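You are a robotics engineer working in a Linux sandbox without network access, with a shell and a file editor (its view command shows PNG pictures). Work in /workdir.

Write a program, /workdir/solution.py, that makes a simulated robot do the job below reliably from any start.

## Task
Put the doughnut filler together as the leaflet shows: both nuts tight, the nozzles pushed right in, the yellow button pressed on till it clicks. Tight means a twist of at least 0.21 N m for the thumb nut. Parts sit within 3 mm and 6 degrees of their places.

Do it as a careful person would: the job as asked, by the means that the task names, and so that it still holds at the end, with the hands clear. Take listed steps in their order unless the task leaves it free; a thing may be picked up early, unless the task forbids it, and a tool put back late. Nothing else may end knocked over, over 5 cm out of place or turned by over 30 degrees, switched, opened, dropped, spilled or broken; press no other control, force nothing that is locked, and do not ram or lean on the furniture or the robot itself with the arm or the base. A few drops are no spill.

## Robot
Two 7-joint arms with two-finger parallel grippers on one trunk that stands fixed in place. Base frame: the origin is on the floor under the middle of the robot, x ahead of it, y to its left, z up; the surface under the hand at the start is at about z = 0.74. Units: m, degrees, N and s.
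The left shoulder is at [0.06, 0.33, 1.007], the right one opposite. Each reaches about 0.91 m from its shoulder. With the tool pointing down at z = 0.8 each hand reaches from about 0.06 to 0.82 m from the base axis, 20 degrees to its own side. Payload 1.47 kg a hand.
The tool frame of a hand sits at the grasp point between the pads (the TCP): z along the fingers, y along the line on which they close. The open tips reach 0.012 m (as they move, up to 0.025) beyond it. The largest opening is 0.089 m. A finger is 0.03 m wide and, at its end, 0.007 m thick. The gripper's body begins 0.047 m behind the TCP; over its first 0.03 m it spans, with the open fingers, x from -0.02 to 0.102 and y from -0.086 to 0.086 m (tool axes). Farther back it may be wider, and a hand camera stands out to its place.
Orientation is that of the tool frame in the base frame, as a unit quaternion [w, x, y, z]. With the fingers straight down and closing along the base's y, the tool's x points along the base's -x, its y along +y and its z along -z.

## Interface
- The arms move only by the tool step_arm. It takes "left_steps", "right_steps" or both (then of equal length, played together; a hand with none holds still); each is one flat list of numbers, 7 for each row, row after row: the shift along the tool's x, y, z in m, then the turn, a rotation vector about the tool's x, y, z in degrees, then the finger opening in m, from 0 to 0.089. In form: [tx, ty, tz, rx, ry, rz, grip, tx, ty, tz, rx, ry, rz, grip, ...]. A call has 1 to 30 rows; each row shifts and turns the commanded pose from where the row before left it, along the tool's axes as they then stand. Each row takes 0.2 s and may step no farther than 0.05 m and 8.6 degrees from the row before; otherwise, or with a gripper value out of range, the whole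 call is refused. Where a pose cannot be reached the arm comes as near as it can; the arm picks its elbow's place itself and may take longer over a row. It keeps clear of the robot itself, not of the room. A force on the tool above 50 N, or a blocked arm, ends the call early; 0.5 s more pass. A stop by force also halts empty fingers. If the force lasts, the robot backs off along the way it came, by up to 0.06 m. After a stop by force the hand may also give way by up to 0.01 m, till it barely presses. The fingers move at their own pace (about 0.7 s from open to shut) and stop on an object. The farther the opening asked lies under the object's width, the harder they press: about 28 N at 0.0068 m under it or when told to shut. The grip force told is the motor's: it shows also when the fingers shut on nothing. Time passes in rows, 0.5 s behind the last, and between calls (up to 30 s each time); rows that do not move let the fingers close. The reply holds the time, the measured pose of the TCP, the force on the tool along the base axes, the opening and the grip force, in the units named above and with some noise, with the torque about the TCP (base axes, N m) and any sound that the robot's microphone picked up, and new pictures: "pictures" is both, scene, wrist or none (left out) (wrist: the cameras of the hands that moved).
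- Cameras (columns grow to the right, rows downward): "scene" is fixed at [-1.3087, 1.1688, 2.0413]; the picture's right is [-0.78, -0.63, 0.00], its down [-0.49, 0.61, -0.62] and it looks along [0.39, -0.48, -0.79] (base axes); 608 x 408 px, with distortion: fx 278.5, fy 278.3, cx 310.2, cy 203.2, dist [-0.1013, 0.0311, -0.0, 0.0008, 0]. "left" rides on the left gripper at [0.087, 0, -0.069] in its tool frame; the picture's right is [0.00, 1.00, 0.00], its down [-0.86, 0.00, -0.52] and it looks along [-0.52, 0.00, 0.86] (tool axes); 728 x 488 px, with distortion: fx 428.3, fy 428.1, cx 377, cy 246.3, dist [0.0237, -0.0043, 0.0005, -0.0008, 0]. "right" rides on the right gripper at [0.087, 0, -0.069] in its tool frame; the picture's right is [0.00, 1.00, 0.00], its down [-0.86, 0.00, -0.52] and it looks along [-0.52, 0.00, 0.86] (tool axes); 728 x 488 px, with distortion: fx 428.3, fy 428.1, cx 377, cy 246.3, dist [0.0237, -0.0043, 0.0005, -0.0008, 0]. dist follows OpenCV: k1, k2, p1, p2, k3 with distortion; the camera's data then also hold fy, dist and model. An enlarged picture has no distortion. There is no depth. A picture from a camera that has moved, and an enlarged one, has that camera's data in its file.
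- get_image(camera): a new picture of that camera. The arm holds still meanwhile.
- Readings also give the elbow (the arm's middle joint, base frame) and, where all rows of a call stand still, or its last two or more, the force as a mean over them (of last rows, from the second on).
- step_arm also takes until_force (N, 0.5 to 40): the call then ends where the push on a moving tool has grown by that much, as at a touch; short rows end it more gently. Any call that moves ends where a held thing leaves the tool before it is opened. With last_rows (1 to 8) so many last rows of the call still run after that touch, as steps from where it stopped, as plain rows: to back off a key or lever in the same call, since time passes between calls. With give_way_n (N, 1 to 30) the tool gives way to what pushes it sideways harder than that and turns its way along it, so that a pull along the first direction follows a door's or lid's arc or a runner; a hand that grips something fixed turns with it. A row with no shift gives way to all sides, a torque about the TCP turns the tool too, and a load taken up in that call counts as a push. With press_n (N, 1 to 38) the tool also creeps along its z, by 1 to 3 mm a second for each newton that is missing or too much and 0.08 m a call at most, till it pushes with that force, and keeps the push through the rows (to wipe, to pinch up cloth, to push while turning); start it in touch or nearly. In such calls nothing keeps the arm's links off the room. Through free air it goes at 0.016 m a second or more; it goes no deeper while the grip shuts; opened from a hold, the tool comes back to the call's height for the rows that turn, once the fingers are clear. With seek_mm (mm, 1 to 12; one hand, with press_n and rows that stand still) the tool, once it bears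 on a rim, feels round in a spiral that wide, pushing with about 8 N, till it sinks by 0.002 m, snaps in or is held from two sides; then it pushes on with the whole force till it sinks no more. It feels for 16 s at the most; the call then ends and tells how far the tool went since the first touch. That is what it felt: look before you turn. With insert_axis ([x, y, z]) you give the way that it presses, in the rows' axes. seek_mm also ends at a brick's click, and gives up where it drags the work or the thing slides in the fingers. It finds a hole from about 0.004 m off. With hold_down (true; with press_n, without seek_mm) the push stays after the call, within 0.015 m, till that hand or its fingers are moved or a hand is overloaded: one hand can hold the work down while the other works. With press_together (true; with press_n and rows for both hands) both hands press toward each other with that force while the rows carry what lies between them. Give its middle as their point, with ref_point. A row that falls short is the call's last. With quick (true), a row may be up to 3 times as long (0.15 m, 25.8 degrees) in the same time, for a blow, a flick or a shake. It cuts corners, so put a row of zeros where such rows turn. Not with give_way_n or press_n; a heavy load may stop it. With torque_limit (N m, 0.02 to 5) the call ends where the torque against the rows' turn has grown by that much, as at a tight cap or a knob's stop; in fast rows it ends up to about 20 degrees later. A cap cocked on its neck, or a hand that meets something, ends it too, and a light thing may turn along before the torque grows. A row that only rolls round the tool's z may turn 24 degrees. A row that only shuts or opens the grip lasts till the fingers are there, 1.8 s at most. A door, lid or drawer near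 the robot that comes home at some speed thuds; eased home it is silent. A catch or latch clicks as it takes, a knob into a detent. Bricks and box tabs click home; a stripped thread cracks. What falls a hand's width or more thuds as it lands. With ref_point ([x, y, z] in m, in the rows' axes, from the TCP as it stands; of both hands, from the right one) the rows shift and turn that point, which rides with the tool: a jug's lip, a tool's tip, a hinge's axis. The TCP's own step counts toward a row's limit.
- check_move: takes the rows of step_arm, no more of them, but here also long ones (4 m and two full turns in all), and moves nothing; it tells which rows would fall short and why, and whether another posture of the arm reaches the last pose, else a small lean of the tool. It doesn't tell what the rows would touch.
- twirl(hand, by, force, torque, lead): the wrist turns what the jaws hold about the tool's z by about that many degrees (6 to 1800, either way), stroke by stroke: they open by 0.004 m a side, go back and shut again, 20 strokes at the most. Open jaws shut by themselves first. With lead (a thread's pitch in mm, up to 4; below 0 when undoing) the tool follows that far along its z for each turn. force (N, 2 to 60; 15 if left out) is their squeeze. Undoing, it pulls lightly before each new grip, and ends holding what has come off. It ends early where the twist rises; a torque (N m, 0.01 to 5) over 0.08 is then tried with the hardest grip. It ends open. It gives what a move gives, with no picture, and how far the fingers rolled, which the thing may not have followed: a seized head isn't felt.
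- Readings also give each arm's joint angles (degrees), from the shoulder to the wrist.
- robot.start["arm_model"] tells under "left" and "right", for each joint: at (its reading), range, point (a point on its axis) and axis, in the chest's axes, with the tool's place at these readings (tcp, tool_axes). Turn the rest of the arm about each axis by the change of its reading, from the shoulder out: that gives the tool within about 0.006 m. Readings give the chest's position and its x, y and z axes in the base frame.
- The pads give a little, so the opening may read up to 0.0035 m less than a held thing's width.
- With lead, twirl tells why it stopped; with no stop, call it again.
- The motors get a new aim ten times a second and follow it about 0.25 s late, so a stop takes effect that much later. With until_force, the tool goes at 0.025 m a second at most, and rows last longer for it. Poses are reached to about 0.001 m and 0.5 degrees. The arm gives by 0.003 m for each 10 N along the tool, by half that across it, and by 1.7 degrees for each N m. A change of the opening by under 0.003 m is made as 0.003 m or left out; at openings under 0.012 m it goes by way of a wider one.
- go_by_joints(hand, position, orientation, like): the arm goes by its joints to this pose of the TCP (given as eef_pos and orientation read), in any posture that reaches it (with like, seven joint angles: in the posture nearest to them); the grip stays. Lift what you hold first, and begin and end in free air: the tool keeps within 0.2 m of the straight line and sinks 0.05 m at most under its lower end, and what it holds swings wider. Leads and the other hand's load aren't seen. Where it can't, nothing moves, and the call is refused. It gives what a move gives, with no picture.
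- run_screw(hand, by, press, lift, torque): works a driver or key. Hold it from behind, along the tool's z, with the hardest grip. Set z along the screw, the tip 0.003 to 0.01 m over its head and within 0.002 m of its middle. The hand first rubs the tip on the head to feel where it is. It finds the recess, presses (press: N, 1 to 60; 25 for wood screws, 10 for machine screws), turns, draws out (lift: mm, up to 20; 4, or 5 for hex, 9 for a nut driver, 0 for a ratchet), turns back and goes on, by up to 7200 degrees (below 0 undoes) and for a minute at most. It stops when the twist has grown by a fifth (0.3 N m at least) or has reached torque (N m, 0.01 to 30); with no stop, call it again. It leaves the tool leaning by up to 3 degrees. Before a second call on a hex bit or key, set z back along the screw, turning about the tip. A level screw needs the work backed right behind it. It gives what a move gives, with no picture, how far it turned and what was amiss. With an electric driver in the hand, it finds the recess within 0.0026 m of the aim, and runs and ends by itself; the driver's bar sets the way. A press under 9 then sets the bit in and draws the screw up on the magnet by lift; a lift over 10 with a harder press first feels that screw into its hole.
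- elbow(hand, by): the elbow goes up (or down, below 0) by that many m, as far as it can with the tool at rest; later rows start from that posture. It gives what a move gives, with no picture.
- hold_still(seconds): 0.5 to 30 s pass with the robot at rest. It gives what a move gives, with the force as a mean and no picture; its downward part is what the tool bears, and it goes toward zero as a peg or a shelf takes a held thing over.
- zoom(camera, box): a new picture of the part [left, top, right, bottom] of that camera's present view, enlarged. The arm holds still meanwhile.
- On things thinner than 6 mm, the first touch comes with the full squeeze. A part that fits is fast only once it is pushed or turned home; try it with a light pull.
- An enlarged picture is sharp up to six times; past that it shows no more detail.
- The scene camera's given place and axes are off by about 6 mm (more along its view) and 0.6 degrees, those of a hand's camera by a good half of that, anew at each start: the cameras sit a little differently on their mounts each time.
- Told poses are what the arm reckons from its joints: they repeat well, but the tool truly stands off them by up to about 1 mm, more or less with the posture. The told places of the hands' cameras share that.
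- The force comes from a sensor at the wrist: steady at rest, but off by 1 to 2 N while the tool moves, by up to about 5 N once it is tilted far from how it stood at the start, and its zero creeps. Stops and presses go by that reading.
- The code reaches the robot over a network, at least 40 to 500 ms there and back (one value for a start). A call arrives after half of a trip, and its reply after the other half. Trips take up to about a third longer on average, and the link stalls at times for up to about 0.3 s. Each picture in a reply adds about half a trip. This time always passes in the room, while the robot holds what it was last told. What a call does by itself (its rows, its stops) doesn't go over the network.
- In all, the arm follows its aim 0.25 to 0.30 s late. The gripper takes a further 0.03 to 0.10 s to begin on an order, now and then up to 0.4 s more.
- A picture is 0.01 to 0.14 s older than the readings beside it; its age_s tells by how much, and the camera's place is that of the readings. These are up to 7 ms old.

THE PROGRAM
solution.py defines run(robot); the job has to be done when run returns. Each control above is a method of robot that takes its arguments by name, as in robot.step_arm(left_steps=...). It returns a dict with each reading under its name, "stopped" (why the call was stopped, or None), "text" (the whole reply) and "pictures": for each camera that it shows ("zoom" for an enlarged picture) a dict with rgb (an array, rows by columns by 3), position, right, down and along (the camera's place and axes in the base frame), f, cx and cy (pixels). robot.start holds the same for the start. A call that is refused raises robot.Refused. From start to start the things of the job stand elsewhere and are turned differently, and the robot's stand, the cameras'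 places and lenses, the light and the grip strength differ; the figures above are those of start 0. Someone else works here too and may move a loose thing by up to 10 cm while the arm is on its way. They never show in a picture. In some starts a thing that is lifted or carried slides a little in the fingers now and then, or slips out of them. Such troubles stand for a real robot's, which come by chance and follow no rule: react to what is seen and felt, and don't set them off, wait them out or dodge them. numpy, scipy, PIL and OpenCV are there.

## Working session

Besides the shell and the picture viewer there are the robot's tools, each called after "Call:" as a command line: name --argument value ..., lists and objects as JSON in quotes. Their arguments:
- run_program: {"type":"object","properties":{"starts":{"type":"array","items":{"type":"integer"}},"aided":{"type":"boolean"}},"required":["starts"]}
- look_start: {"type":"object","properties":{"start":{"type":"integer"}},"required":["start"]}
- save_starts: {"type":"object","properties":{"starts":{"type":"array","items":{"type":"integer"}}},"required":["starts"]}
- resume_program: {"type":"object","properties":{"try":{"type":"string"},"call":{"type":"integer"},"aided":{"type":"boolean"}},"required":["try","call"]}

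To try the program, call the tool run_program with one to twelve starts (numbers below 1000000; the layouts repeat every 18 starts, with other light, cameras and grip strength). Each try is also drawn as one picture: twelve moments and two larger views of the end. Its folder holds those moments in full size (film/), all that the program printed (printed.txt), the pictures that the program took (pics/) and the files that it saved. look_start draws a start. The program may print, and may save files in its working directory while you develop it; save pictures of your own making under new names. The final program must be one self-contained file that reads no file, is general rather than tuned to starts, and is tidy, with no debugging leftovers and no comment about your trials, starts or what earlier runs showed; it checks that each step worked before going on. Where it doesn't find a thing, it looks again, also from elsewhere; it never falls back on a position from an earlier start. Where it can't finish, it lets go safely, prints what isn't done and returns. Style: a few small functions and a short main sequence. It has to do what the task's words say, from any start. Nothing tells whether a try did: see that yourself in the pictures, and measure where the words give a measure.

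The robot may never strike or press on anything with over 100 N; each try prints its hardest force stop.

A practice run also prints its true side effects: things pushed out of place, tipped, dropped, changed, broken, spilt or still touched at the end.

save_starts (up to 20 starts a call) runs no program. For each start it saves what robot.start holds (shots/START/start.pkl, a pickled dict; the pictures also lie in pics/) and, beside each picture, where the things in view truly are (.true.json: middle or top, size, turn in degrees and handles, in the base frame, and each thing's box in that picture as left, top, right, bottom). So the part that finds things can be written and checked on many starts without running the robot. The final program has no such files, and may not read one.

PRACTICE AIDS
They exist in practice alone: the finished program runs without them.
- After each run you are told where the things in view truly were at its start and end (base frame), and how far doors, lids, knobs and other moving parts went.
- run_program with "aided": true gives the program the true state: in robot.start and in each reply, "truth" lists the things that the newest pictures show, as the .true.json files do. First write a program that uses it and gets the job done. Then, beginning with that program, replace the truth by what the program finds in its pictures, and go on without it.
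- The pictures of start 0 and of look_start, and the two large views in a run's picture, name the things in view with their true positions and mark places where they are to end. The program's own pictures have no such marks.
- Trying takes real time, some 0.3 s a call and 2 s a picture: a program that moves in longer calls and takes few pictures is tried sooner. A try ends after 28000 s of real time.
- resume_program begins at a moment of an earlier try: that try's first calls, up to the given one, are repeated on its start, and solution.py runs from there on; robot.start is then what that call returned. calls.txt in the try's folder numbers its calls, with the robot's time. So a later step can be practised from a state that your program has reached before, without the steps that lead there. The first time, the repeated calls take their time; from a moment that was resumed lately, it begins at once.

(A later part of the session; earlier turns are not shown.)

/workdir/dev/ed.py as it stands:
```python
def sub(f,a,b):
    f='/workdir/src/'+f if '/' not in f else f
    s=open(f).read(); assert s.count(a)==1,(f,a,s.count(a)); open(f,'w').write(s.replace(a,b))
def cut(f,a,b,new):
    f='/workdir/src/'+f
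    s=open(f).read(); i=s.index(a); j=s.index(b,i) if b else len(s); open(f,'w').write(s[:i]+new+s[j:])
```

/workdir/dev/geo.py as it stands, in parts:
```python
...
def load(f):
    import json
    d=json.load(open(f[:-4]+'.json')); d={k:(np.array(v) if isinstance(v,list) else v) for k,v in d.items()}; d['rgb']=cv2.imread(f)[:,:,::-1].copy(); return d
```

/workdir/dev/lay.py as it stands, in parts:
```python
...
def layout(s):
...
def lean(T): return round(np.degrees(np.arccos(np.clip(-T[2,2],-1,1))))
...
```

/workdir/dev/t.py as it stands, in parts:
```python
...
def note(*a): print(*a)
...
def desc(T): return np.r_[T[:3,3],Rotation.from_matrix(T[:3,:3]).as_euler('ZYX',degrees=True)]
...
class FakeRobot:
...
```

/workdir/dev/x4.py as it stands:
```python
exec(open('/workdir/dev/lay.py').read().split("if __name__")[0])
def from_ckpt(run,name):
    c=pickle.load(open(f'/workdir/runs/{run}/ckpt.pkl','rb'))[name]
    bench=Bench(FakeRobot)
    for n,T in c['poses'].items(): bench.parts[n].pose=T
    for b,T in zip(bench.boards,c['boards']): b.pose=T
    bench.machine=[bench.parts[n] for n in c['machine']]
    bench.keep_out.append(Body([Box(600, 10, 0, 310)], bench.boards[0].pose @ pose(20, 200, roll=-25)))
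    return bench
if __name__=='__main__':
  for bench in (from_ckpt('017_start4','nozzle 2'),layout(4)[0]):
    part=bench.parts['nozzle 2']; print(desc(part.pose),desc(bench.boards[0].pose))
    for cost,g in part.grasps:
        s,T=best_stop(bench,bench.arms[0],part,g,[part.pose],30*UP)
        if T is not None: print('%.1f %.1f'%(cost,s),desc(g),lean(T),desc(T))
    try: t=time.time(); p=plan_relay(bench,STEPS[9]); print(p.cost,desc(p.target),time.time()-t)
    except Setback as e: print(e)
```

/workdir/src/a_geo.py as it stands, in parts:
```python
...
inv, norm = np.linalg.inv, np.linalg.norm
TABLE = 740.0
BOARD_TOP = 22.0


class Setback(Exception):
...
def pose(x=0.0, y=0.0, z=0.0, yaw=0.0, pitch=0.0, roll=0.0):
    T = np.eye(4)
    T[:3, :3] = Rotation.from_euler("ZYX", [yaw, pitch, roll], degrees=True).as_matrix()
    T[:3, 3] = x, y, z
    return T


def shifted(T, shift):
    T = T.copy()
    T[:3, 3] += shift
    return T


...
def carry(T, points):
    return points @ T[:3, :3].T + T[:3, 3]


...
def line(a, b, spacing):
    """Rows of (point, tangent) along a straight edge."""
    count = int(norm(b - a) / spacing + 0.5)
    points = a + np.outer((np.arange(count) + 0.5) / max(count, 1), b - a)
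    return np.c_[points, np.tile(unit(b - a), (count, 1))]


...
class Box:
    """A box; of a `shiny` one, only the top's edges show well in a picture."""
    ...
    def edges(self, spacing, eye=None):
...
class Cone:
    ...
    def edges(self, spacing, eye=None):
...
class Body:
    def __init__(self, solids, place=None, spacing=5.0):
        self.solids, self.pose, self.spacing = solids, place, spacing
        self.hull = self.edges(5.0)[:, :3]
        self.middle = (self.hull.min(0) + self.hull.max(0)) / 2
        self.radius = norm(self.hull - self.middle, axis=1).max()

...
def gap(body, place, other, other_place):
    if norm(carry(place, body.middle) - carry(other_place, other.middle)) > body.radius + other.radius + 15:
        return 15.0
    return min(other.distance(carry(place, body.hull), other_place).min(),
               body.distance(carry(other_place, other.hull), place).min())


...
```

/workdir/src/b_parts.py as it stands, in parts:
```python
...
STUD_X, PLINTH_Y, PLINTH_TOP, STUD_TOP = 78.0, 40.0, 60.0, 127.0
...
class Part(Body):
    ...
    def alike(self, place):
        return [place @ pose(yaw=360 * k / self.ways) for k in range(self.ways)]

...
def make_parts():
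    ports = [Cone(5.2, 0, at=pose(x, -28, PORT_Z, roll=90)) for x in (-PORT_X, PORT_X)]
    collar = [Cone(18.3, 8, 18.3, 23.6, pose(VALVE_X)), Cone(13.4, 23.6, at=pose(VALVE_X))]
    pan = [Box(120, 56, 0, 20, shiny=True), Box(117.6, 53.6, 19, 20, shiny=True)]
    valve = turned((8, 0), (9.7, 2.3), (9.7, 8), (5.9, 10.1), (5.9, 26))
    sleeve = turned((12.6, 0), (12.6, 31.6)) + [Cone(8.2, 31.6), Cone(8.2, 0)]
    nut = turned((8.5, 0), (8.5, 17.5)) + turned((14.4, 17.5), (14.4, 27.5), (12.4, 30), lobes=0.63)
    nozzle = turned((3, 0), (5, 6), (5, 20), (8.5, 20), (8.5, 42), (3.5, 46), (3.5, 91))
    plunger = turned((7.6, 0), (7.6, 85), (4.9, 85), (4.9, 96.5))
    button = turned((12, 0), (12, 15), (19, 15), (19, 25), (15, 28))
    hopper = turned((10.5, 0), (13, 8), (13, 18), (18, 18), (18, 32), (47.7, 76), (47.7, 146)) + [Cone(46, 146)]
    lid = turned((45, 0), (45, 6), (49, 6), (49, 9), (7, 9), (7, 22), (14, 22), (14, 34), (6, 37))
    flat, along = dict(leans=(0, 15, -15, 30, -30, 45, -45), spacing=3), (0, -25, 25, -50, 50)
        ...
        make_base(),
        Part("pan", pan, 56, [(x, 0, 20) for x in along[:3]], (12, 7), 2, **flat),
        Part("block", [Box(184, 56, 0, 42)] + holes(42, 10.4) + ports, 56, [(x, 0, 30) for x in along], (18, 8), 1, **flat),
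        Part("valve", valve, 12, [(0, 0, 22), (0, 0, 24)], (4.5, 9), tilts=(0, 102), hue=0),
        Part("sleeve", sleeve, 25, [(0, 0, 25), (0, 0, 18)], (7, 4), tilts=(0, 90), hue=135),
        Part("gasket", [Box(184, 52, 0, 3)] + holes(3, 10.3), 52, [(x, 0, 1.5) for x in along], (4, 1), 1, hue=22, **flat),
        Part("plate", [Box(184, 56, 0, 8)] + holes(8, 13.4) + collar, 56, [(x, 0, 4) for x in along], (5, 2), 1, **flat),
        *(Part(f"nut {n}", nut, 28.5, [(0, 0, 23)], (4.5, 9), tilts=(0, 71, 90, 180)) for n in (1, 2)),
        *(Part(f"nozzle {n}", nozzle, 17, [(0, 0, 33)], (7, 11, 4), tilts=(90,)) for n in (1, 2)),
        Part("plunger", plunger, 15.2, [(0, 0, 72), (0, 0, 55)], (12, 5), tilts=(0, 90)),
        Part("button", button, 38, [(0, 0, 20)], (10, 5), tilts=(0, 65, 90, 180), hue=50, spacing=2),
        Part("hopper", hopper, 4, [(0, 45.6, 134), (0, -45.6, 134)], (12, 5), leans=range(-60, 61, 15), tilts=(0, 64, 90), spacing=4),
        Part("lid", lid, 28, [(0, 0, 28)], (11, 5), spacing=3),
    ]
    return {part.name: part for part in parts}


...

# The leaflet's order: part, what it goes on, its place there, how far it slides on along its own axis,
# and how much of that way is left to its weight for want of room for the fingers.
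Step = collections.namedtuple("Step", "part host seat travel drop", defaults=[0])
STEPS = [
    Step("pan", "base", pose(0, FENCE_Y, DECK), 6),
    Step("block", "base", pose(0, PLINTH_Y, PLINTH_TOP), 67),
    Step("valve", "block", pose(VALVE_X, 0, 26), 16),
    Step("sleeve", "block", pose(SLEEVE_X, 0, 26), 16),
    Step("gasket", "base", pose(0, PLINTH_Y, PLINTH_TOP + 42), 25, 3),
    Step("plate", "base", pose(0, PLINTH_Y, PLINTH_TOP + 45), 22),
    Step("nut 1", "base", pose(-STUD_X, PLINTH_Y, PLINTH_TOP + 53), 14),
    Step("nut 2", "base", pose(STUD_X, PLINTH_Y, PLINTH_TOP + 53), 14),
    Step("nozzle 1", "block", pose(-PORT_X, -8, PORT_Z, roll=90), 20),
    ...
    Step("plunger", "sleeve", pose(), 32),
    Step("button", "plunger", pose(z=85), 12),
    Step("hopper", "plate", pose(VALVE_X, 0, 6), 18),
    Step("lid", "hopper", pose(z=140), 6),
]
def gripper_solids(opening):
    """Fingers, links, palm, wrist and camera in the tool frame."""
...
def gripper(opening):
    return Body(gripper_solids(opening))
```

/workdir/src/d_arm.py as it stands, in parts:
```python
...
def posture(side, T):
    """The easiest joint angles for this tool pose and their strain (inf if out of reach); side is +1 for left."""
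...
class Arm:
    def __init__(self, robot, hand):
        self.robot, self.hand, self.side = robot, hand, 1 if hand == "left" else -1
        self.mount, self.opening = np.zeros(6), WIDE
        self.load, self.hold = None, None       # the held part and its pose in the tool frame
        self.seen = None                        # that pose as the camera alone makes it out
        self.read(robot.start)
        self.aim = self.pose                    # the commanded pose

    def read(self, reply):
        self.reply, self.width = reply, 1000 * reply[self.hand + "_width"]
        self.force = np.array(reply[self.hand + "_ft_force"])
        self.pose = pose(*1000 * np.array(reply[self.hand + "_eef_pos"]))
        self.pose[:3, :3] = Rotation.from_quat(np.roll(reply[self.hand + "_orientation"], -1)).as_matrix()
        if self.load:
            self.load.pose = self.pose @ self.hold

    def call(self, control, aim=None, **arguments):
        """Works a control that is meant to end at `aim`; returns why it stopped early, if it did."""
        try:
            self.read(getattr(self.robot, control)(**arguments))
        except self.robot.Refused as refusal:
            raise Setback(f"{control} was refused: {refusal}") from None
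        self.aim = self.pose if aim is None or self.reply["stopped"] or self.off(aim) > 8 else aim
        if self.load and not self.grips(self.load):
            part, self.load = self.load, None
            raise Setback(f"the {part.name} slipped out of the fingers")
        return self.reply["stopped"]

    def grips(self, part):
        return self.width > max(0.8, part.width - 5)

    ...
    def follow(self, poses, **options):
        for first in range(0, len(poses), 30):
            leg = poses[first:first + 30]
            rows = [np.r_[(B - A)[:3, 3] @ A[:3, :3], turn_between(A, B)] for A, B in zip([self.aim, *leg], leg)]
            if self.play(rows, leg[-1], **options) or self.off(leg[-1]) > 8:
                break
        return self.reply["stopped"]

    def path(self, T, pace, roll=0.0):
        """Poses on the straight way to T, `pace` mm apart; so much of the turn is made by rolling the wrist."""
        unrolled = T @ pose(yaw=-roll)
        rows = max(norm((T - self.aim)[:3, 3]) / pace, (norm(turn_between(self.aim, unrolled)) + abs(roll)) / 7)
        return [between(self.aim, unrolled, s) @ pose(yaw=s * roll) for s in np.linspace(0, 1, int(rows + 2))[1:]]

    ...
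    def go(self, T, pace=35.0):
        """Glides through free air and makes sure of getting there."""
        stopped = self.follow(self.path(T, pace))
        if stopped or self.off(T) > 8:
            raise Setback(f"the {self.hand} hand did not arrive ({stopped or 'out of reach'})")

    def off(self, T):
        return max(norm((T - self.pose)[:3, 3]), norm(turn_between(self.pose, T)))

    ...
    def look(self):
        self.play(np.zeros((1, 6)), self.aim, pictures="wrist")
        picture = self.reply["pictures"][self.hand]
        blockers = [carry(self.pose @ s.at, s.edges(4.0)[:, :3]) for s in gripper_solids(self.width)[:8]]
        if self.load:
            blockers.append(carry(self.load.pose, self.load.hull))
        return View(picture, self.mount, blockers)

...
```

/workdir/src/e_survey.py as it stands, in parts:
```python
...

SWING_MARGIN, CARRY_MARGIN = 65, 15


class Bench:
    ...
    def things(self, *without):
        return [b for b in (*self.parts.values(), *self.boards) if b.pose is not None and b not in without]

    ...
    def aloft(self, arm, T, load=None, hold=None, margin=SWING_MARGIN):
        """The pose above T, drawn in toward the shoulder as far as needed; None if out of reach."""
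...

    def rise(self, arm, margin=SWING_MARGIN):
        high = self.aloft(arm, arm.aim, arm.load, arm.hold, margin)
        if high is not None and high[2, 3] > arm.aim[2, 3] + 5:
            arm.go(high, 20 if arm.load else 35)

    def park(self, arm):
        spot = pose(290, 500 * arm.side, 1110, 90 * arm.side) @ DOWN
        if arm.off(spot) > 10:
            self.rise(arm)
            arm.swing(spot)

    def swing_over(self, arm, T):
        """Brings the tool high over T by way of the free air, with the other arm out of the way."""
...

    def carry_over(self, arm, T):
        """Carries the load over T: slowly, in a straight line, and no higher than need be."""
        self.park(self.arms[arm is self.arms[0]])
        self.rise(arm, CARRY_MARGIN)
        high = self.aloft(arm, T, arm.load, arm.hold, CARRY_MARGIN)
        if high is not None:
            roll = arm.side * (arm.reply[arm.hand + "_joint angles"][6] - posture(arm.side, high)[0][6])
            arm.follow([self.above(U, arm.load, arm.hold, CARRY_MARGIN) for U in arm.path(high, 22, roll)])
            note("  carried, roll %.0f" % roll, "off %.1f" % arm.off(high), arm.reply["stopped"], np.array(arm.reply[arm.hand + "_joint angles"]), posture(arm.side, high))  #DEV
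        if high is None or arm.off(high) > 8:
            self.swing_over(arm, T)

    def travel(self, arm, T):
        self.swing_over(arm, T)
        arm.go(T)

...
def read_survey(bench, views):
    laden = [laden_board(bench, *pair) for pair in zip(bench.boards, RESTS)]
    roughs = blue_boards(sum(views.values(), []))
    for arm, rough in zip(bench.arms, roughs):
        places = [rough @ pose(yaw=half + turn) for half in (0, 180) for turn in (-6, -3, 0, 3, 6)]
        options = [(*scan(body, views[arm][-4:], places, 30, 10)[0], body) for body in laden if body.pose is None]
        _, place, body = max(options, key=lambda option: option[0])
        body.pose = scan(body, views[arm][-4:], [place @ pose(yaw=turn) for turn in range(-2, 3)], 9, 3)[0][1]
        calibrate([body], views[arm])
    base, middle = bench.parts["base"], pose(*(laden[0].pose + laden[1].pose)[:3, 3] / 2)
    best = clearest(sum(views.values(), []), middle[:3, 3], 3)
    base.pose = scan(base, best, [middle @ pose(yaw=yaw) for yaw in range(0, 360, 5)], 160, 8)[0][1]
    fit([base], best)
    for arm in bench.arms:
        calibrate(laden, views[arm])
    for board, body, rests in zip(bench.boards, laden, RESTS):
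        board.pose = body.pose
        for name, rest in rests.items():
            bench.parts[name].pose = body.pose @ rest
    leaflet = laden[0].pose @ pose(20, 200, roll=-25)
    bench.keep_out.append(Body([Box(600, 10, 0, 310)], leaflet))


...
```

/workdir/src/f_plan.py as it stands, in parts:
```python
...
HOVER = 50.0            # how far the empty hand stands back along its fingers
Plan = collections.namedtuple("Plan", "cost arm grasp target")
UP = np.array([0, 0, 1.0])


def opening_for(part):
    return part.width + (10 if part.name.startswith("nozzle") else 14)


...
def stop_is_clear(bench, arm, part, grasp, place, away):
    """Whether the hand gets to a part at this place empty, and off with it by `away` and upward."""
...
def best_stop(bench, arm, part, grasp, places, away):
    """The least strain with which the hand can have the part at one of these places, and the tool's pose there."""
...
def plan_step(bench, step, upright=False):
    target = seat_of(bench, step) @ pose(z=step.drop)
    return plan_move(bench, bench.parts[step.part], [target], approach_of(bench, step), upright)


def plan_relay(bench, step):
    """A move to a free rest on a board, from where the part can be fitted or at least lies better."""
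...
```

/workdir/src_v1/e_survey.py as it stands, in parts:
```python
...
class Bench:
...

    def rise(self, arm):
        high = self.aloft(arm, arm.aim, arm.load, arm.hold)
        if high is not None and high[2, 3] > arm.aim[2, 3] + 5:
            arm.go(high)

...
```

```bash
cd /workdir && cat > dev/x5.py <<'E'
__name__='x'; exec(open('/workdir/dev/x4.py').read().split("if __name__=='__main__':\n  for")[0])
bench=from_ckpt('017_start4','nozzle 2'); arm=bench.arms[0]
part=bench.parts['nozzle 2']; out=[]
print(len(part.grasps), sorted({round(lean(g)) for c,g in part.grasps}))
for cost,g in part.grasps:
    for way in part.alike(part.pose):
        T=way@g
        if T[2,2]<0.05:
            s=posture(1,T)[1]
            if s<np.inf:
                back=T@pose(z=-HOVER); off=shifted(T,30*UP); hold=inv(g); others=bench.things(part)+bench.keep_out
                op,sh=gripper(opening_for(part)),gripper(part.width)
                e,l=bench.aloft(arm,back),bench.aloft(arm,off,part,hold,CARRY_MARGIN)
                out.append((lean(T),round(cost,1),round(s,1),[round(posture(1,U)[1],1) for U in (back,off)],[round(min(gap(op,T,o,o.pose) for o in oo),1) for oo in (bench.boards,bench.keep_out,[b for b in bench.parts.values() if b is not part])],e is not None,l is not None, T[:3,2].round(2), T[:3,0].round(2)))
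for o in sorted(out,key=lambda o:-min(o[4]))[:40]: print(*o)
E
python3 dev/x5.py 2>&1 | sed 's/np.float64//g'
```

```text
216 [0, 15, 30, 45, 60, 75, 90, 105, 120, 135, 150, 165, 180]
52 2.2 0.3 [(0.0), (0.1)] [(-0.7), 15.0, 15.0] True True [ 0.65  0.45 -0.61] [-0.29  0.89  0.35]
60 2.2 0.6 [(0.6), (0.5)] [(-0.7), 15.0, 15.0] True True [ 0.55  0.67 -0.5 ] [-0.45  0.74  0.5 ]
52 2.2 0.3 [(0.0), (0.1)] [(-0.7), 15.0, 15.0] True True [ 0.65  0.45 -0.61] [ 0.29 -0.89 -0.35]
60 2.0 0.7 [(0.6), (0.5)] [(-2.2), 15.0, 15.0] True True [ 0.55  0.67 -0.5 ] [-0.45  0.74  0.5 ]
47 1.2 1.2 [(0.1), (0.8)] [(-2.4), 15.0, 15.0] True True [ 0.7   0.21 -0.68] [-0.11  0.98  0.18]
47 1.2 1.2 [(0.1), (0.8)] [(-2.4), 15.0, 15.0] True True [ 0.7   0.21 -0.68] [ 0.11 -0.98 -0.18]
52 2.0 0.4 [(0.0), (0.2)] [(-2.6), 15.0, 15.0] True True [ 0.65  0.45 -0.61] [-0.29  0.89  0.35]
52 2.0 0.4 [(0.0), (0.2)] [(-2.6), 15.0, 15.0] True True [ 0.65  0.45 -0.61] [ 0.29 -0.89 -0.35]
47 1.6 0.7 [(0.1), (0.4)] [(-4.2), 15.0, 15.0] True True [ 0.7   0.21 -0.68] [-0.11  0.98  0.18]
47 1.6 0.7 [(0.1), (0.4)] [(-4.2), 15.0, 15.0] True True [ 0.7   0.21 -0.68] [ 0.11 -0.98 -0.18]
60 2.2 1.0 [(0.6), (0.6)] [(-4.2), 15.0, 15.0] True True [ 0.55  0.67 -0.5 ] [-0.45  0.74  0.5 ]
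52 1.6 0.2 [(0.0), (0.0)] [(-4.3), 15.0, 15.0] True True [ 0.65  0.45 -0.61] [-0.29  0.89  0.35]
52 1.6 0.2 [(0.0), (0.0)] [(-4.3), 15.0, 15.0] True True [ 0.65  0.45 -0.61] [ 0.29 -0.89 -0.35]
47 1.0 1.7 [(0.1), (1.0)] [(-4.4), 15.0, 15.0] True True [ 0.7   0.21 -0.68] [-0.11  0.98  0.18]
47 1.0 1.7 [(0.1), (1.0)] [(-4.4), 15.0, 15.0] True True [ 0.7   0.21 -0.68] [ 0.11 -0.98 -0.18]
52 2.2 0.7 [(0.0), (0.3)] [(-5.0), 15.0, 15.0] True True [ 0.65  0.45 -0.61] [-0.29  0.89  0.35]
52 2.2 0.7 [(0.0), (0.3)] [(-5.0), 15.0, 15.0] True True [ 0.65  0.45 -0.61] [ 0.29 -0.89 -0.35]
60 1.6 0.7 [(0.6), (0.5)] [(-5.7), 15.0, 15.0] True True [ 0.55  0.67 -0.5 ] [-0.45  0.74  0.5 ]
52 1.5 0.3 [(0.0), (0.1)] [(-6.1), 15.0, 15.0] True True [ 0.65  0.45 -0.61] [-0.29  0.89  0.35]
52 1.5 0.3 [(0.0), (0.1)] [(-6.1), 15.0, 15.0] True True [ 0.65  0.45 -0.61] [ 0.29 -0.89 -0.35]
47 1.5 1.0 [(0.1), (0.6)] [(-6.3), 15.0, 15.0] True True [ 0.7   0.21 -0.68] [-0.11  0.98  0.18]
47 1.5 1.0 [(0.1), (0.6)] [(-6.3), 15.0, 15.0] True True [ 0.7   0.21 -0.68] [ 0.11 -0.98 -0.18]
69 1.6 1.8 [(1.3), (1.3)] [(-6.3), 15.0, (4.3)] True True [ 0.42  0.84 -0.35] [-0.57  0.54  0.61]
60 2.2 0.6 [(0.6), (0.5)] [(-6.4), 15.0, 15.0] True True [ 0.55  0.67 -0.5 ] [ 0.45 -0.74 -0.5 ]
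60 1.5 0.8 [(0.6), (0.6)] [(-7.2), 15.0, 15.0] True True [ 0.55  0.67 -0.5 ] [-0.45  0.74  0.5 ]
69 1.5 2.1 [(1.3), (1.5)] [(-7.3), 15.0, (7.3)] True True [ 0.42  0.84 -0.35] [-0.57  0.54  0.61]
60 1.2 2.7 [(0.8), (1.7)] [(-7.8), 15.0, 15.0] True True [ 0.86 -0.06 -0.5 ] [ 0.07  1.   -0.  ]
60 1.2 3.0 [(1.1), (2.0)] [(-7.8), 15.0, 15.0] True True [ 0.86 -0.06 -0.5 ] [-0.07 -1.    0.  ]
52 2.2 0.1 [(0.0), (0.0)] [(-7.8), 15.0, 15.0] True True [ 0.65  0.45 -0.61] [-0.29  0.89  0.35]
52 2.2 0.1 [(0.0), (0.0)] [(-7.8), 15.0, 15.0] True True [ 0.65  0.45 -0.61] [ 0.29 -0.89 -0.35]
60 2.0 0.7 [(0.6), (0.5)] [(-7.9), 15.0, 15.0] True True [ 0.55  0.67 -0.5 ] [ 0.45 -0.74 -0.5 ]
61 1.6 0.9 [(0.6), (0.6)] [(-8.2), 15.0, 15.0] True True [ 0.85  0.2  -0.48] [-0.15  0.98  0.13]
61 1.6 0.9 [(0.6), (0.6)] [(-8.2), 15.0, 15.0] True True [ 0.85  0.2  -0.48] [ 0.15 -0.98 -0.13]
52 1.7 0.6 [(0.0), (0.2)] [(-8.5), 15.0, 15.0] True True [ 0.65  0.45 -0.61] [-0.29  0.89  0.35]
52 1.7 0.6 [(0.0), (0.2)] [(-8.5), 15.0, 15.0] True True [ 0.65  0.45 -0.61] [ 0.29 -0.89 -0.35]
69 1.7 2.5 [(1.2), (1.7)] [(-8.8), 15.0, (9.5)] True True [ 0.42  0.84 -0.35] [-0.57  0.54  0.61]
47 1.7 1.5 [(0.1), (0.9)] [(-9.0), 15.0, 15.0] True True [ 0.7   0.21 -0.68] [-0.11  0.98  0.18]
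47 1.7 1.5 [(0.1), (0.9)] [(-9.0), 15.0, 15.0] True True [ 0.7   0.21 -0.68] [ 0.11 -0.98 -0.18]
60 1.7 1.1 [(0.6), (0.7)] [(-9.2), 15.0, 15.0] True True [ 0.55  0.67 -0.5 ] [-0.45  0.74  0.5 ]
61 1.2 0.7 [(0.6), (0.5)] [(-9.5), 15.0, 15.0] True True [ 0.85  0.2  -0.48] [-0.15  0.98  0.13]
```

```bash
cd /workdir && cp -r src src_v2 && python3 - <<'E'
exec(open('/workdir/dev/ed.py').read())
# ---- geometry
sub('a_geo.py','''        self.hull = self.edges(5.0)[:, :3]
''','''        self.clouds = [carry(solid.at, solid.edges(5.0)[:, :3]) for solid in solids]
        self.hull = np.vstack(self.clouds)
''')
open('/workdir/src/a_geo.py','a').write('''

def cell(points):
    """Where points lie on a relief map, as (column, row)."""
    return np.clip(points[..., :2] / 5 + [20.5, 220.5], 0, [259, 439]).astype(np.int32)


def relief(placed, up=1):
    """A map, 5 mm a cell, of how high these (body, pose) pairs reach; with up=-1, of minus how low."""
    image = np.full((440, 260), -1e4, np.float32)
    clouds = [carry(place, cloud) * [1, 1, up] for body, place in placed for cloud in body.clouds]
    for cloud in sorted(clouds, key=lambda cloud: cloud[:, 2].max()):
        cv2.fillConvexPoly(image, cv2.convexHull(cell(cloud)), cloud[:, 2].max())
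    return image
''')
# ---- parts
sub('b_parts.py','''    pan = [Box(120, 56, 0, 20, shiny=True), Box(117.6, 53.6, 19, 20, shiny=True)]
''','''    pan = [Box(length, width, 0, 20, pose(side * x, side * y), shiny=True)
           for length, width, x, y in ((120, 1.2, 0, 27.4), (1.2, 56, 59.4, 0)) for side in (-1, 1)]
''')
sub('b_parts.py','''(7, 11, 4), tilts=(90,))''','''(7, 11, 4), 48, tilts=(90,))''')
sub('b_parts.py','''# The leaflet's order: part, what it goes on, its place there, how far it slides on along its own axis,
# and how much of that way is left to its weight for want of room for the fingers.
Step = collections.namedtuple("Step", "part host seat travel drop", defaults=[0])''','''# The leaflet's order: part, what it goes on, its place there, how far it slides on along its own axis,
# and how much of that way is left to its weight, its thread or its catch.
Step = collections.namedtuple("Step", "part host seat travel left", defaults=[0])''')
sub('b_parts.py','''pose(-STUD_X, PLINTH_Y, PLINTH_TOP + 53), 14),''','''pose(-STUD_X, PLINTH_Y, PLINTH_TOP + 53), 14, 7.3),''')
sub('b_parts.py','''pose(STUD_X, PLINTH_Y, PLINTH_TOP + 53), 14),''','''pose(STUD_X, PLINTH_Y, PLINTH_TOP + 53), 14, 7.3),''')
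sub('b_parts.py','''pose(z=85), 12),''','''pose(z=85), 12, 2.5),''')
sub('b_parts.py','''pose(z=140), 6),''','''pose(z=139), 7),''')
# ---- arm
sub('d_arm.py','''        self.seen = None                        # that pose as the camera alone makes it out
''','''        self.seen = None                        # that pose as the camera alone makes it out
        self.origin = None                      # where the held part was taken from
        self.heard = ""                         # the sounds since this was last cleared
''')
sub('d_arm.py','''        if self.load and not self.grips(self.load):''','''        self.heard += "".join(line for line in self.reply["text"].splitlines() if line.startswith("heard"))
        if self.load and (not self.grips(self.load) or "left the tool" in (self.reply["stopped"] or "")):''')
sub('d_arm.py','''        stopped = self.follow(self.path(T, pace))
        if stopped or self.off(T) > 8:''','''        stopped = self.follow(self.path(T, pace))
        if not stopped and self.off(T) > 2:
            note("  go: off by %.1f" % self.off(T))  #DEV
            self.aim = self.pose
            stopped = self.follow(self.path(T, 10))
        if stopped or self.off(T) > 8:''')
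sub('d_arm.py','''        blockers = [carry(self.pose @ s.at, s.edges(4.0)[:, :3]) for s in gripper_solids(self.width)[:8]]
''','''        blockers = [carry(self.pose, cloud) for cloud in gripper(round(self.width)).clouds[:8]]
''')
# ---- bench
cut('e_survey.py','    def carry_over','    def travel','''    def low_way(self, arm, T):
        """Poses on the straight way to over T that keep the hand and its load just clear of what lies below."""
        ground = relief([(body, body.pose) for body in self.things(arm.load) + self.keep_out])
        ground = np.maximum(cv2.dilate(ground, np.ones((7, 7))), TABLE + PEG_TOP) + CARRY_MARGIN
        roll = arm.side * (arm.reply[arm.hand + "_joint angles"][6] - posture(arm.side, T)[0][6])
        poses, hand = [arm.aim] + arm.path(T, 18, roll), gripper(arm.load.width)
        needs = [U[2, 3] + (ground + relief([(hand, U), (arm.load, U @ arm.hold)], -1)).max() for U in poses]
        rows = np.arange(len(poses))
        heights = np.max([need - 25 * np.maximum(abs(rows - row) - 1, 0) for row, need in enumerate(needs)], axis=0)
        heights = np.max([heights, arm.aim[2, 3] - 25 * rows, T[2, 3] - 25 * rows[::-1]], axis=0)
        return [shifted(U, (height - U[2, 3]) * UP) for U, height in zip(poses, heights)]

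    def carry_over(self, arm, T):
        """Carries the load over T, slowly and low down; by the joints only where that way is out of reach."""
        self.park(self.arms[arm is self.arms[0]])
        if posture(arm.side, T)[1] < np.inf:
            poses = self.low_way(arm, T)
            if all(posture(arm.side, U)[1] < np.inf for U in poses):
                arm.go(poses[0], 15)
                if DROP(arm, poses): return  #DEV
                arm.follow(poses[1:])
                note("  carried", np.array([U[2, 3] - TABLE for U in poses]).round()[::3], "off %.1f" % arm.off(poses[-1]), arm.reply["stopped"], np.array(arm.reply[arm.hand + "_joint angles"]))  #DEV
                if arm.off(poses[-1]) < 8:
                    return
        note("  carry by joints")  #DEV
        self.swing_over(arm, T)

''')
sub('e_survey.py','''SWING_MARGIN, CARRY_MARGIN = 65, 15
''','''SWING_MARGIN, CARRY_MARGIN, PEG_TOP = 65, 14, 46
''')
sub('e_survey.py','''    def rise(self, arm, margin=SWING_MARGIN):
        high = self.aloft(arm, arm.aim, arm.load, arm.hold, margin)''','''    def rise(self, arm):
        high = self.aloft(arm, arm.aim, arm.load, arm.hold)''')
sub('e_survey.py','''Body([Box(600, 10, 0, 310)], leaflet)''','''Body([Box(600, 10, z, z + 31) for z in range(0, 310, 31)], leaflet)''')
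sub('f_plan.py','''UP = np.array([0, 0, 1.0])
''','')
sub('a_geo.py','''BOARD_TOP = 22.0
''','''BOARD_TOP = 22.0
UP = np.array([0, 0, 1.0])
''')
sub('f_plan.py','pose(z=step.drop)','pose(z=step.left)')
E
sed -i 's/Body(\[Box(600, 10, 0, 310)\]/Body([Box(600, 10, z, z + 31) for z in range(0, 310, 31)]/' dev/lay.py dev/x4.py; time python3 dev/x4.py
```

```text
[807.08 820.55 779.   -91.15  90.     3.03] [659.11 716.55 740.   -94.18  -0.     0.  ]
2.1 1.9 [-23.18   0.    34.84 180.    60.   180.  ] 47 [790.47 786.84 797.39 105.19 -23.37 138.46]
2.1 2.2 [-21.92   0.    40.78 180.    45.   180.  ] 56 [790.8  780.86 796.39 117.16 -34.12 132.66]
2.1 1.9 [ 23.18   0.    34.84 180.   -60.   180.  ] 47 [ 790.47  786.84  797.39  -74.81   23.37 -138.46]
4.508949668108484 [470.17 199.58 771.5  -90.    52.5  -90.  ] 14.332860946655273
[805.79 821.64 779.   -94.    90.     0.  ] [658.15 717.19 740.   -94.     0.     0.  ]
no hand can bring the nozzle 2 to its place
real	0m21.883s
user	0m21.907s
sys	0m0.068s
```

```bash
cd /workdir && python3 - <<'E'
exec(open('/workdir/dev/ed.py').read())
sub('b_parts.py','''(7, 11, 4), 48, tilts=(90,))''','''(7, 11, 4), 72, tilts=(90,))''')
sub('f_plan.py','(10 if part.name.startswith("nozzle") else 14)','(8 if part.name.startswith("nozzle") else 14)')
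E
cat > dev/x5.py <<'E'
__name__='x'; exec(open('/workdir/dev/x4.py').read().split("if __name__=='__main__':\n  for")[0])
for d in ((0,0),(3,3),(6,6)):
    bench=layout(4)[0]; part=bench.parts['nozzle 2']; part.pose=shifted(part.pose,[*d,0]); print(d)
    for cost,g in part.grasps:
        s,T=best_stop(bench,bench.arms[0],part,g,[part.pose],30*UP)
        if T is not None: print('%.1f %.1f'%(cost,s),desc(g),lean(T),T[:3,2], '%.1f'%gap(gripper(25),T,bench.boards[0],bench.boards[0].pose), posture(1,T)[0])
    try: t=time.time(); p=plan_relay(bench,STEPS[9]); print(p.cost,desc(p.target),time.time()-t)
    except Setback as e: print(e)
E
time python3 dev/x5.py
```

```text
(0, 0)
no hand can bring the nozzle 2 to its place
(3, 3)
no hand can bring the nozzle 2 to its place
(6, 6)
no hand can bring the nozzle 2 to its place
real	0m21.505s
user	0m21.669s
sys	0m0.032s
```

```bash
cd /workdir && cat > dev/x6.py <<'E'
__name__='x'; exec(open('/workdir/dev/x4.py').read().split("if __name__=='__main__':\n  for")[0])
bench=layout(4)[0]; arm=bench.arms[0]
part=bench.parts['nozzle 2']; out=[]
for cost,g in part.grasps:
    for way in part.alike(part.pose):
        T=way@g
        if T[2,2]<-0.3 and T[0,2]>0 and T[1,2]>-0.2:
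            op=gripper(25); gp=gap(op,T,bench.boards[0],bench.boards[0].pose)
            if gp<-1: continue
            s=posture(1,T)[1]
            if s<np.inf:
                back=T@pose(z=-HOVER); off=shifted(T,30*UP); hold=inv(g)
                e,l=bench.aloft(arm,back),bench.aloft(arm,off,part,hold,CARRY_MARGIN)
                out.append((lean(T),round(cost,1),round(s,1),[round(posture(1,U)[1],1) for U in (back,off)],[round(min(gap(op,T,o,o.pose) for o in oo),1) for oo in (bench.boards,bench.keep_out,[b for b in bench.parts.values() if b is not part])],e is not None,l is not None, T[:3,2].round(2), T[:3,0].round(2),posture(1,T)[0].round(), stop_is_clear(bench,arm,part,g,way,30*UP)))
for o in sorted(out,key=lambda o:-min(o[4]))[:40]: print(*o)
print(json.dumps(FakeRobot.start['arm_model']['left'])[:1500])
E
python3 dev/x6.py 2>&1 | sed 's/np.float64//g'
```

```text
45 2.2 1.6 [(0.0), (1.0)] [(2.0), 15.0, (-17.1)] True True [ 0.53  0.46 -0.71] [-0.23  0.88  0.41] [-27.  78. -11.  40.  -2.  18.  72.] False
45 2.2 1.6 [(0.0), (1.0)] [(2.0), 15.0, (-17.1)] True True [ 0.53  0.46 -0.71] [ 0.23 -0.88 -0.41] [ -27.   78.  -11.   40.   -2.   18. -108.] False
52 2.2 2.4 [(0.4), (1.6)] [(3.3), 15.0, (-17.6)] True True [ 0.4   0.68 -0.61] [-0.3   0.73  0.61] [-16.  84. -37.  38.  -4.  22.  94.] False
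56 2.2 0.1 [(0.0), (0.0)] [(-0.9), 15.0, (-20.0)] True True [ 0.7   0.45 -0.56] [-0.32  0.89  0.32] [-31.  76.  -2.  53.  -1.  -6.  70.] False
56 2.2 0.1 [(0.0), (0.0)] [(-0.9), 15.0, (-20.0)] True True [ 0.7   0.45 -0.56] [ 0.32 -0.89 -0.32] [ -31.   76.   -2.   53.   -1.   -6. -110.] False
52 1.6 1.1 [(0.3), (0.6)] [(-0.8), 15.0, (-20.1)] True True [ 0.76  0.21 -0.62] [-0.13  0.98  0.17] [-44.  80.  26.  45.   5.  11.  38.] False
52 1.6 1.1 [(0.3), (0.6)] [(-0.8), 15.0, (-20.1)] True True [ 0.76  0.21 -0.62] [ 0.13 -0.98 -0.17] [ -44.   80.   26.   45.    5.   11. -142.] False
55 2.0 1.5 [(0.5), (0.9)] [(0.4), 15.0, (-20.3)] True True [ 0.45  0.68 -0.58] [-0.36  0.73  0.58] [-16.  82. -37.  43.  -7.  14. 100.] False
47 1.6 2.0 [(0.1), (1.3)] [(0.1), 15.0, (-20.6)] True True [ 0.7   0.21 -0.68] [-0.12  0.98  0.18] [-41.  80.  19.  39.   4.  18.  44.] False
47 1.6 2.0 [(0.1), (1.3)] [(0.1), 15.0, (-20.6)] True True [ 0.7   0.21 -0.68] [ 0.12 -0.98 -0.18] [ -41.   80.   19.   39.    4.   18. -136.] False
57 2.2 0.7 [(0.5), (0.5)] [(1.0), 15.0, (-20.7)] True True [ 0.5   0.67 -0.54] [-0.4   0.74  0.54] [-14.  81. -39.  50.  -8.   6. 106.] False
48 2.2 0.6 [(0.0), (0.3)] [(0.9), 15.0, (-20.8)] True True [ 0.59  0.46 -0.66] [-0.26  0.89  0.38] [-28.  76.  -9.  47.  -1.   9.  72.] False
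55 2.2 1.2 [(0.5), (0.8)] [(2.1), 15.0, (-20.8)] True True [ 0.45  0.68 -0.58] [-0.36  0.73  0.58] [-15.  81. -37.  46.  -7.  13. 100.] False
60 2.2 0.6 [(0.6), (0.5)] [(0.0), 15.0, (-20.8)] True True [ 0.55  0.67 -0.5 ] [-0.45  0.74  0.5 ] [-12.  82. -42.  53.  -5.  -0. 110.] False
48 2.2 0.6 [(0.0), (0.3)] [(0.9), 15.0, (-20.8)] True True [ 0.59  0.46 -0.66] [ 0.26 -0.89 -0.38] [ -28.   76.   -9.   47.   -1.    9. -108.] False
57 2.0 0.9 [(0.5), (0.6)] [(-0.6), 15.0, (-21.0)] True True [ 0.5   0.67 -0.54] [-0.4   0.74  0.54] [-15.  82. -39.  48.  -8.   7. 106.] False
52 2.2 0.2 [(0.0), (0.1)] [(-0.1), 15.0, (-21.0)] True True [ 0.65  0.46 -0.61] [-0.29  0.89  0.35] [-30.  76.  -5.  51.  -2.   1.  72.] False
52 2.2 0.2 [(0.0), (0.1)] [(-0.1), 15.0, (-21.0)] True True [ 0.65  0.46 -0.61] [ 0.29 -0.89 -0.35] [ -30.   76.   -5.   51.   -2.    1. -108.] False
{"at": [28.88, 9.67, 12.06, 83.42, -2.01, 87.19, -139.27], "range": [[-175.0, 175.0], [-116.0, 118.0], [-175.0, 175.0], [-3.0, 181.0], [-175.0, 175.0], [-95.0, 178.0], [-175.0, 175.0]], "point": [[0.06, 0.33, 0.0], [0.06, 0.33, 0.0], [0.1031, 0.3062, 0.2888], [0.1421, 0.2722, 0.2802], [0.4055, 0.0478, 0.3403], [0.4055, 0.0478, 0.3403], [0.4629, -0.0019, 0.2432]], "axis": [[0.0, 0.0, -1.0], [0.483, 0.8756, 0.0], [-0.1471, 0.0812, -0.9858], [0.6527, 0.7568, -0.0351], [-0.7551, 0.6537, 0.0503], [0.6545, 0.7561, 0.0], [0.001, -0.0009, 1.0]], "slides": [false, false, false, false, false, false, false], "tcp": [0.4627, -0.0017, 0.0934], "tool_axes": [[-1.0, 0.0026, 0.001], [0.0026, 1.0, 0.0009], [-0.001, 0.0009, -1.0]]}
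```

```bash
cd /workdir && sed -i "s/bench=layout(4)\[0\]; part/bench=from_ckpt('017_start4','nozzle 2'); part/; s/((0,0),(3,3),(6,6))/((-2,0),(3,3))/" dev/x5.py && time python3 dev/x5.py
```

```text
(-2, 0)
2.1 1.5 [-23.18   0.    34.84 180.    60.   180.  ] 48 [ 0.59  0.46 -0.66] 0.9 [-28.17  75.54  -8.24  48.36  -1.87   8.36  72.  ]
2.1 2.0 [-21.92   0.    40.78 180.    45.   180.  ] 57 [ 0.5   0.67 -0.54] 1.0 [-13.53  80.42 -38.89  51.13  -7.97   5.64 106.  ]
2.1 1.5 [ 23.18   0.    34.84 180.   -60.   180.  ] 48 [ 0.59  0.46 -0.66] 0.9 [ -28.17   75.54   -8.24   48.36   -1.87    8.36 -108.  ]
4.058063145400346 [470.17 199.58 771.5  -90.    50.   -90.  ] 20.85876202583313
(3, 3)
2.1 2.1 [-23.18   0.    34.84 180.    60.   180.  ] 48 [ 0.59  0.46 -0.66] 0.9 [-28.66  78.22  -7.92  43.2   -2.09  10.8   72.  ]
2.1 2.4 [-21.92   0.    40.78 180.    45.   180.  ] 57 [ 0.5   0.67 -0.54] 1.0 [-14.81  82.44 -38.94  46.7   -5.61   7.68 104.  ]
2.1 2.1 [ 23.18   0.    34.84 180.   -60.   180.  ] 48 [ 0.59  0.46 -0.66] 0.9 [ -28.66   78.22   -7.92   43.2    -2.09   10.8  -108.  ]
4.687720683955614 [470.17 199.58 771.5  -90.    50.   -90.  ] 20.896663188934326
real	0m47.820s
user	0m47.965s
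sys	0m0.040s
```

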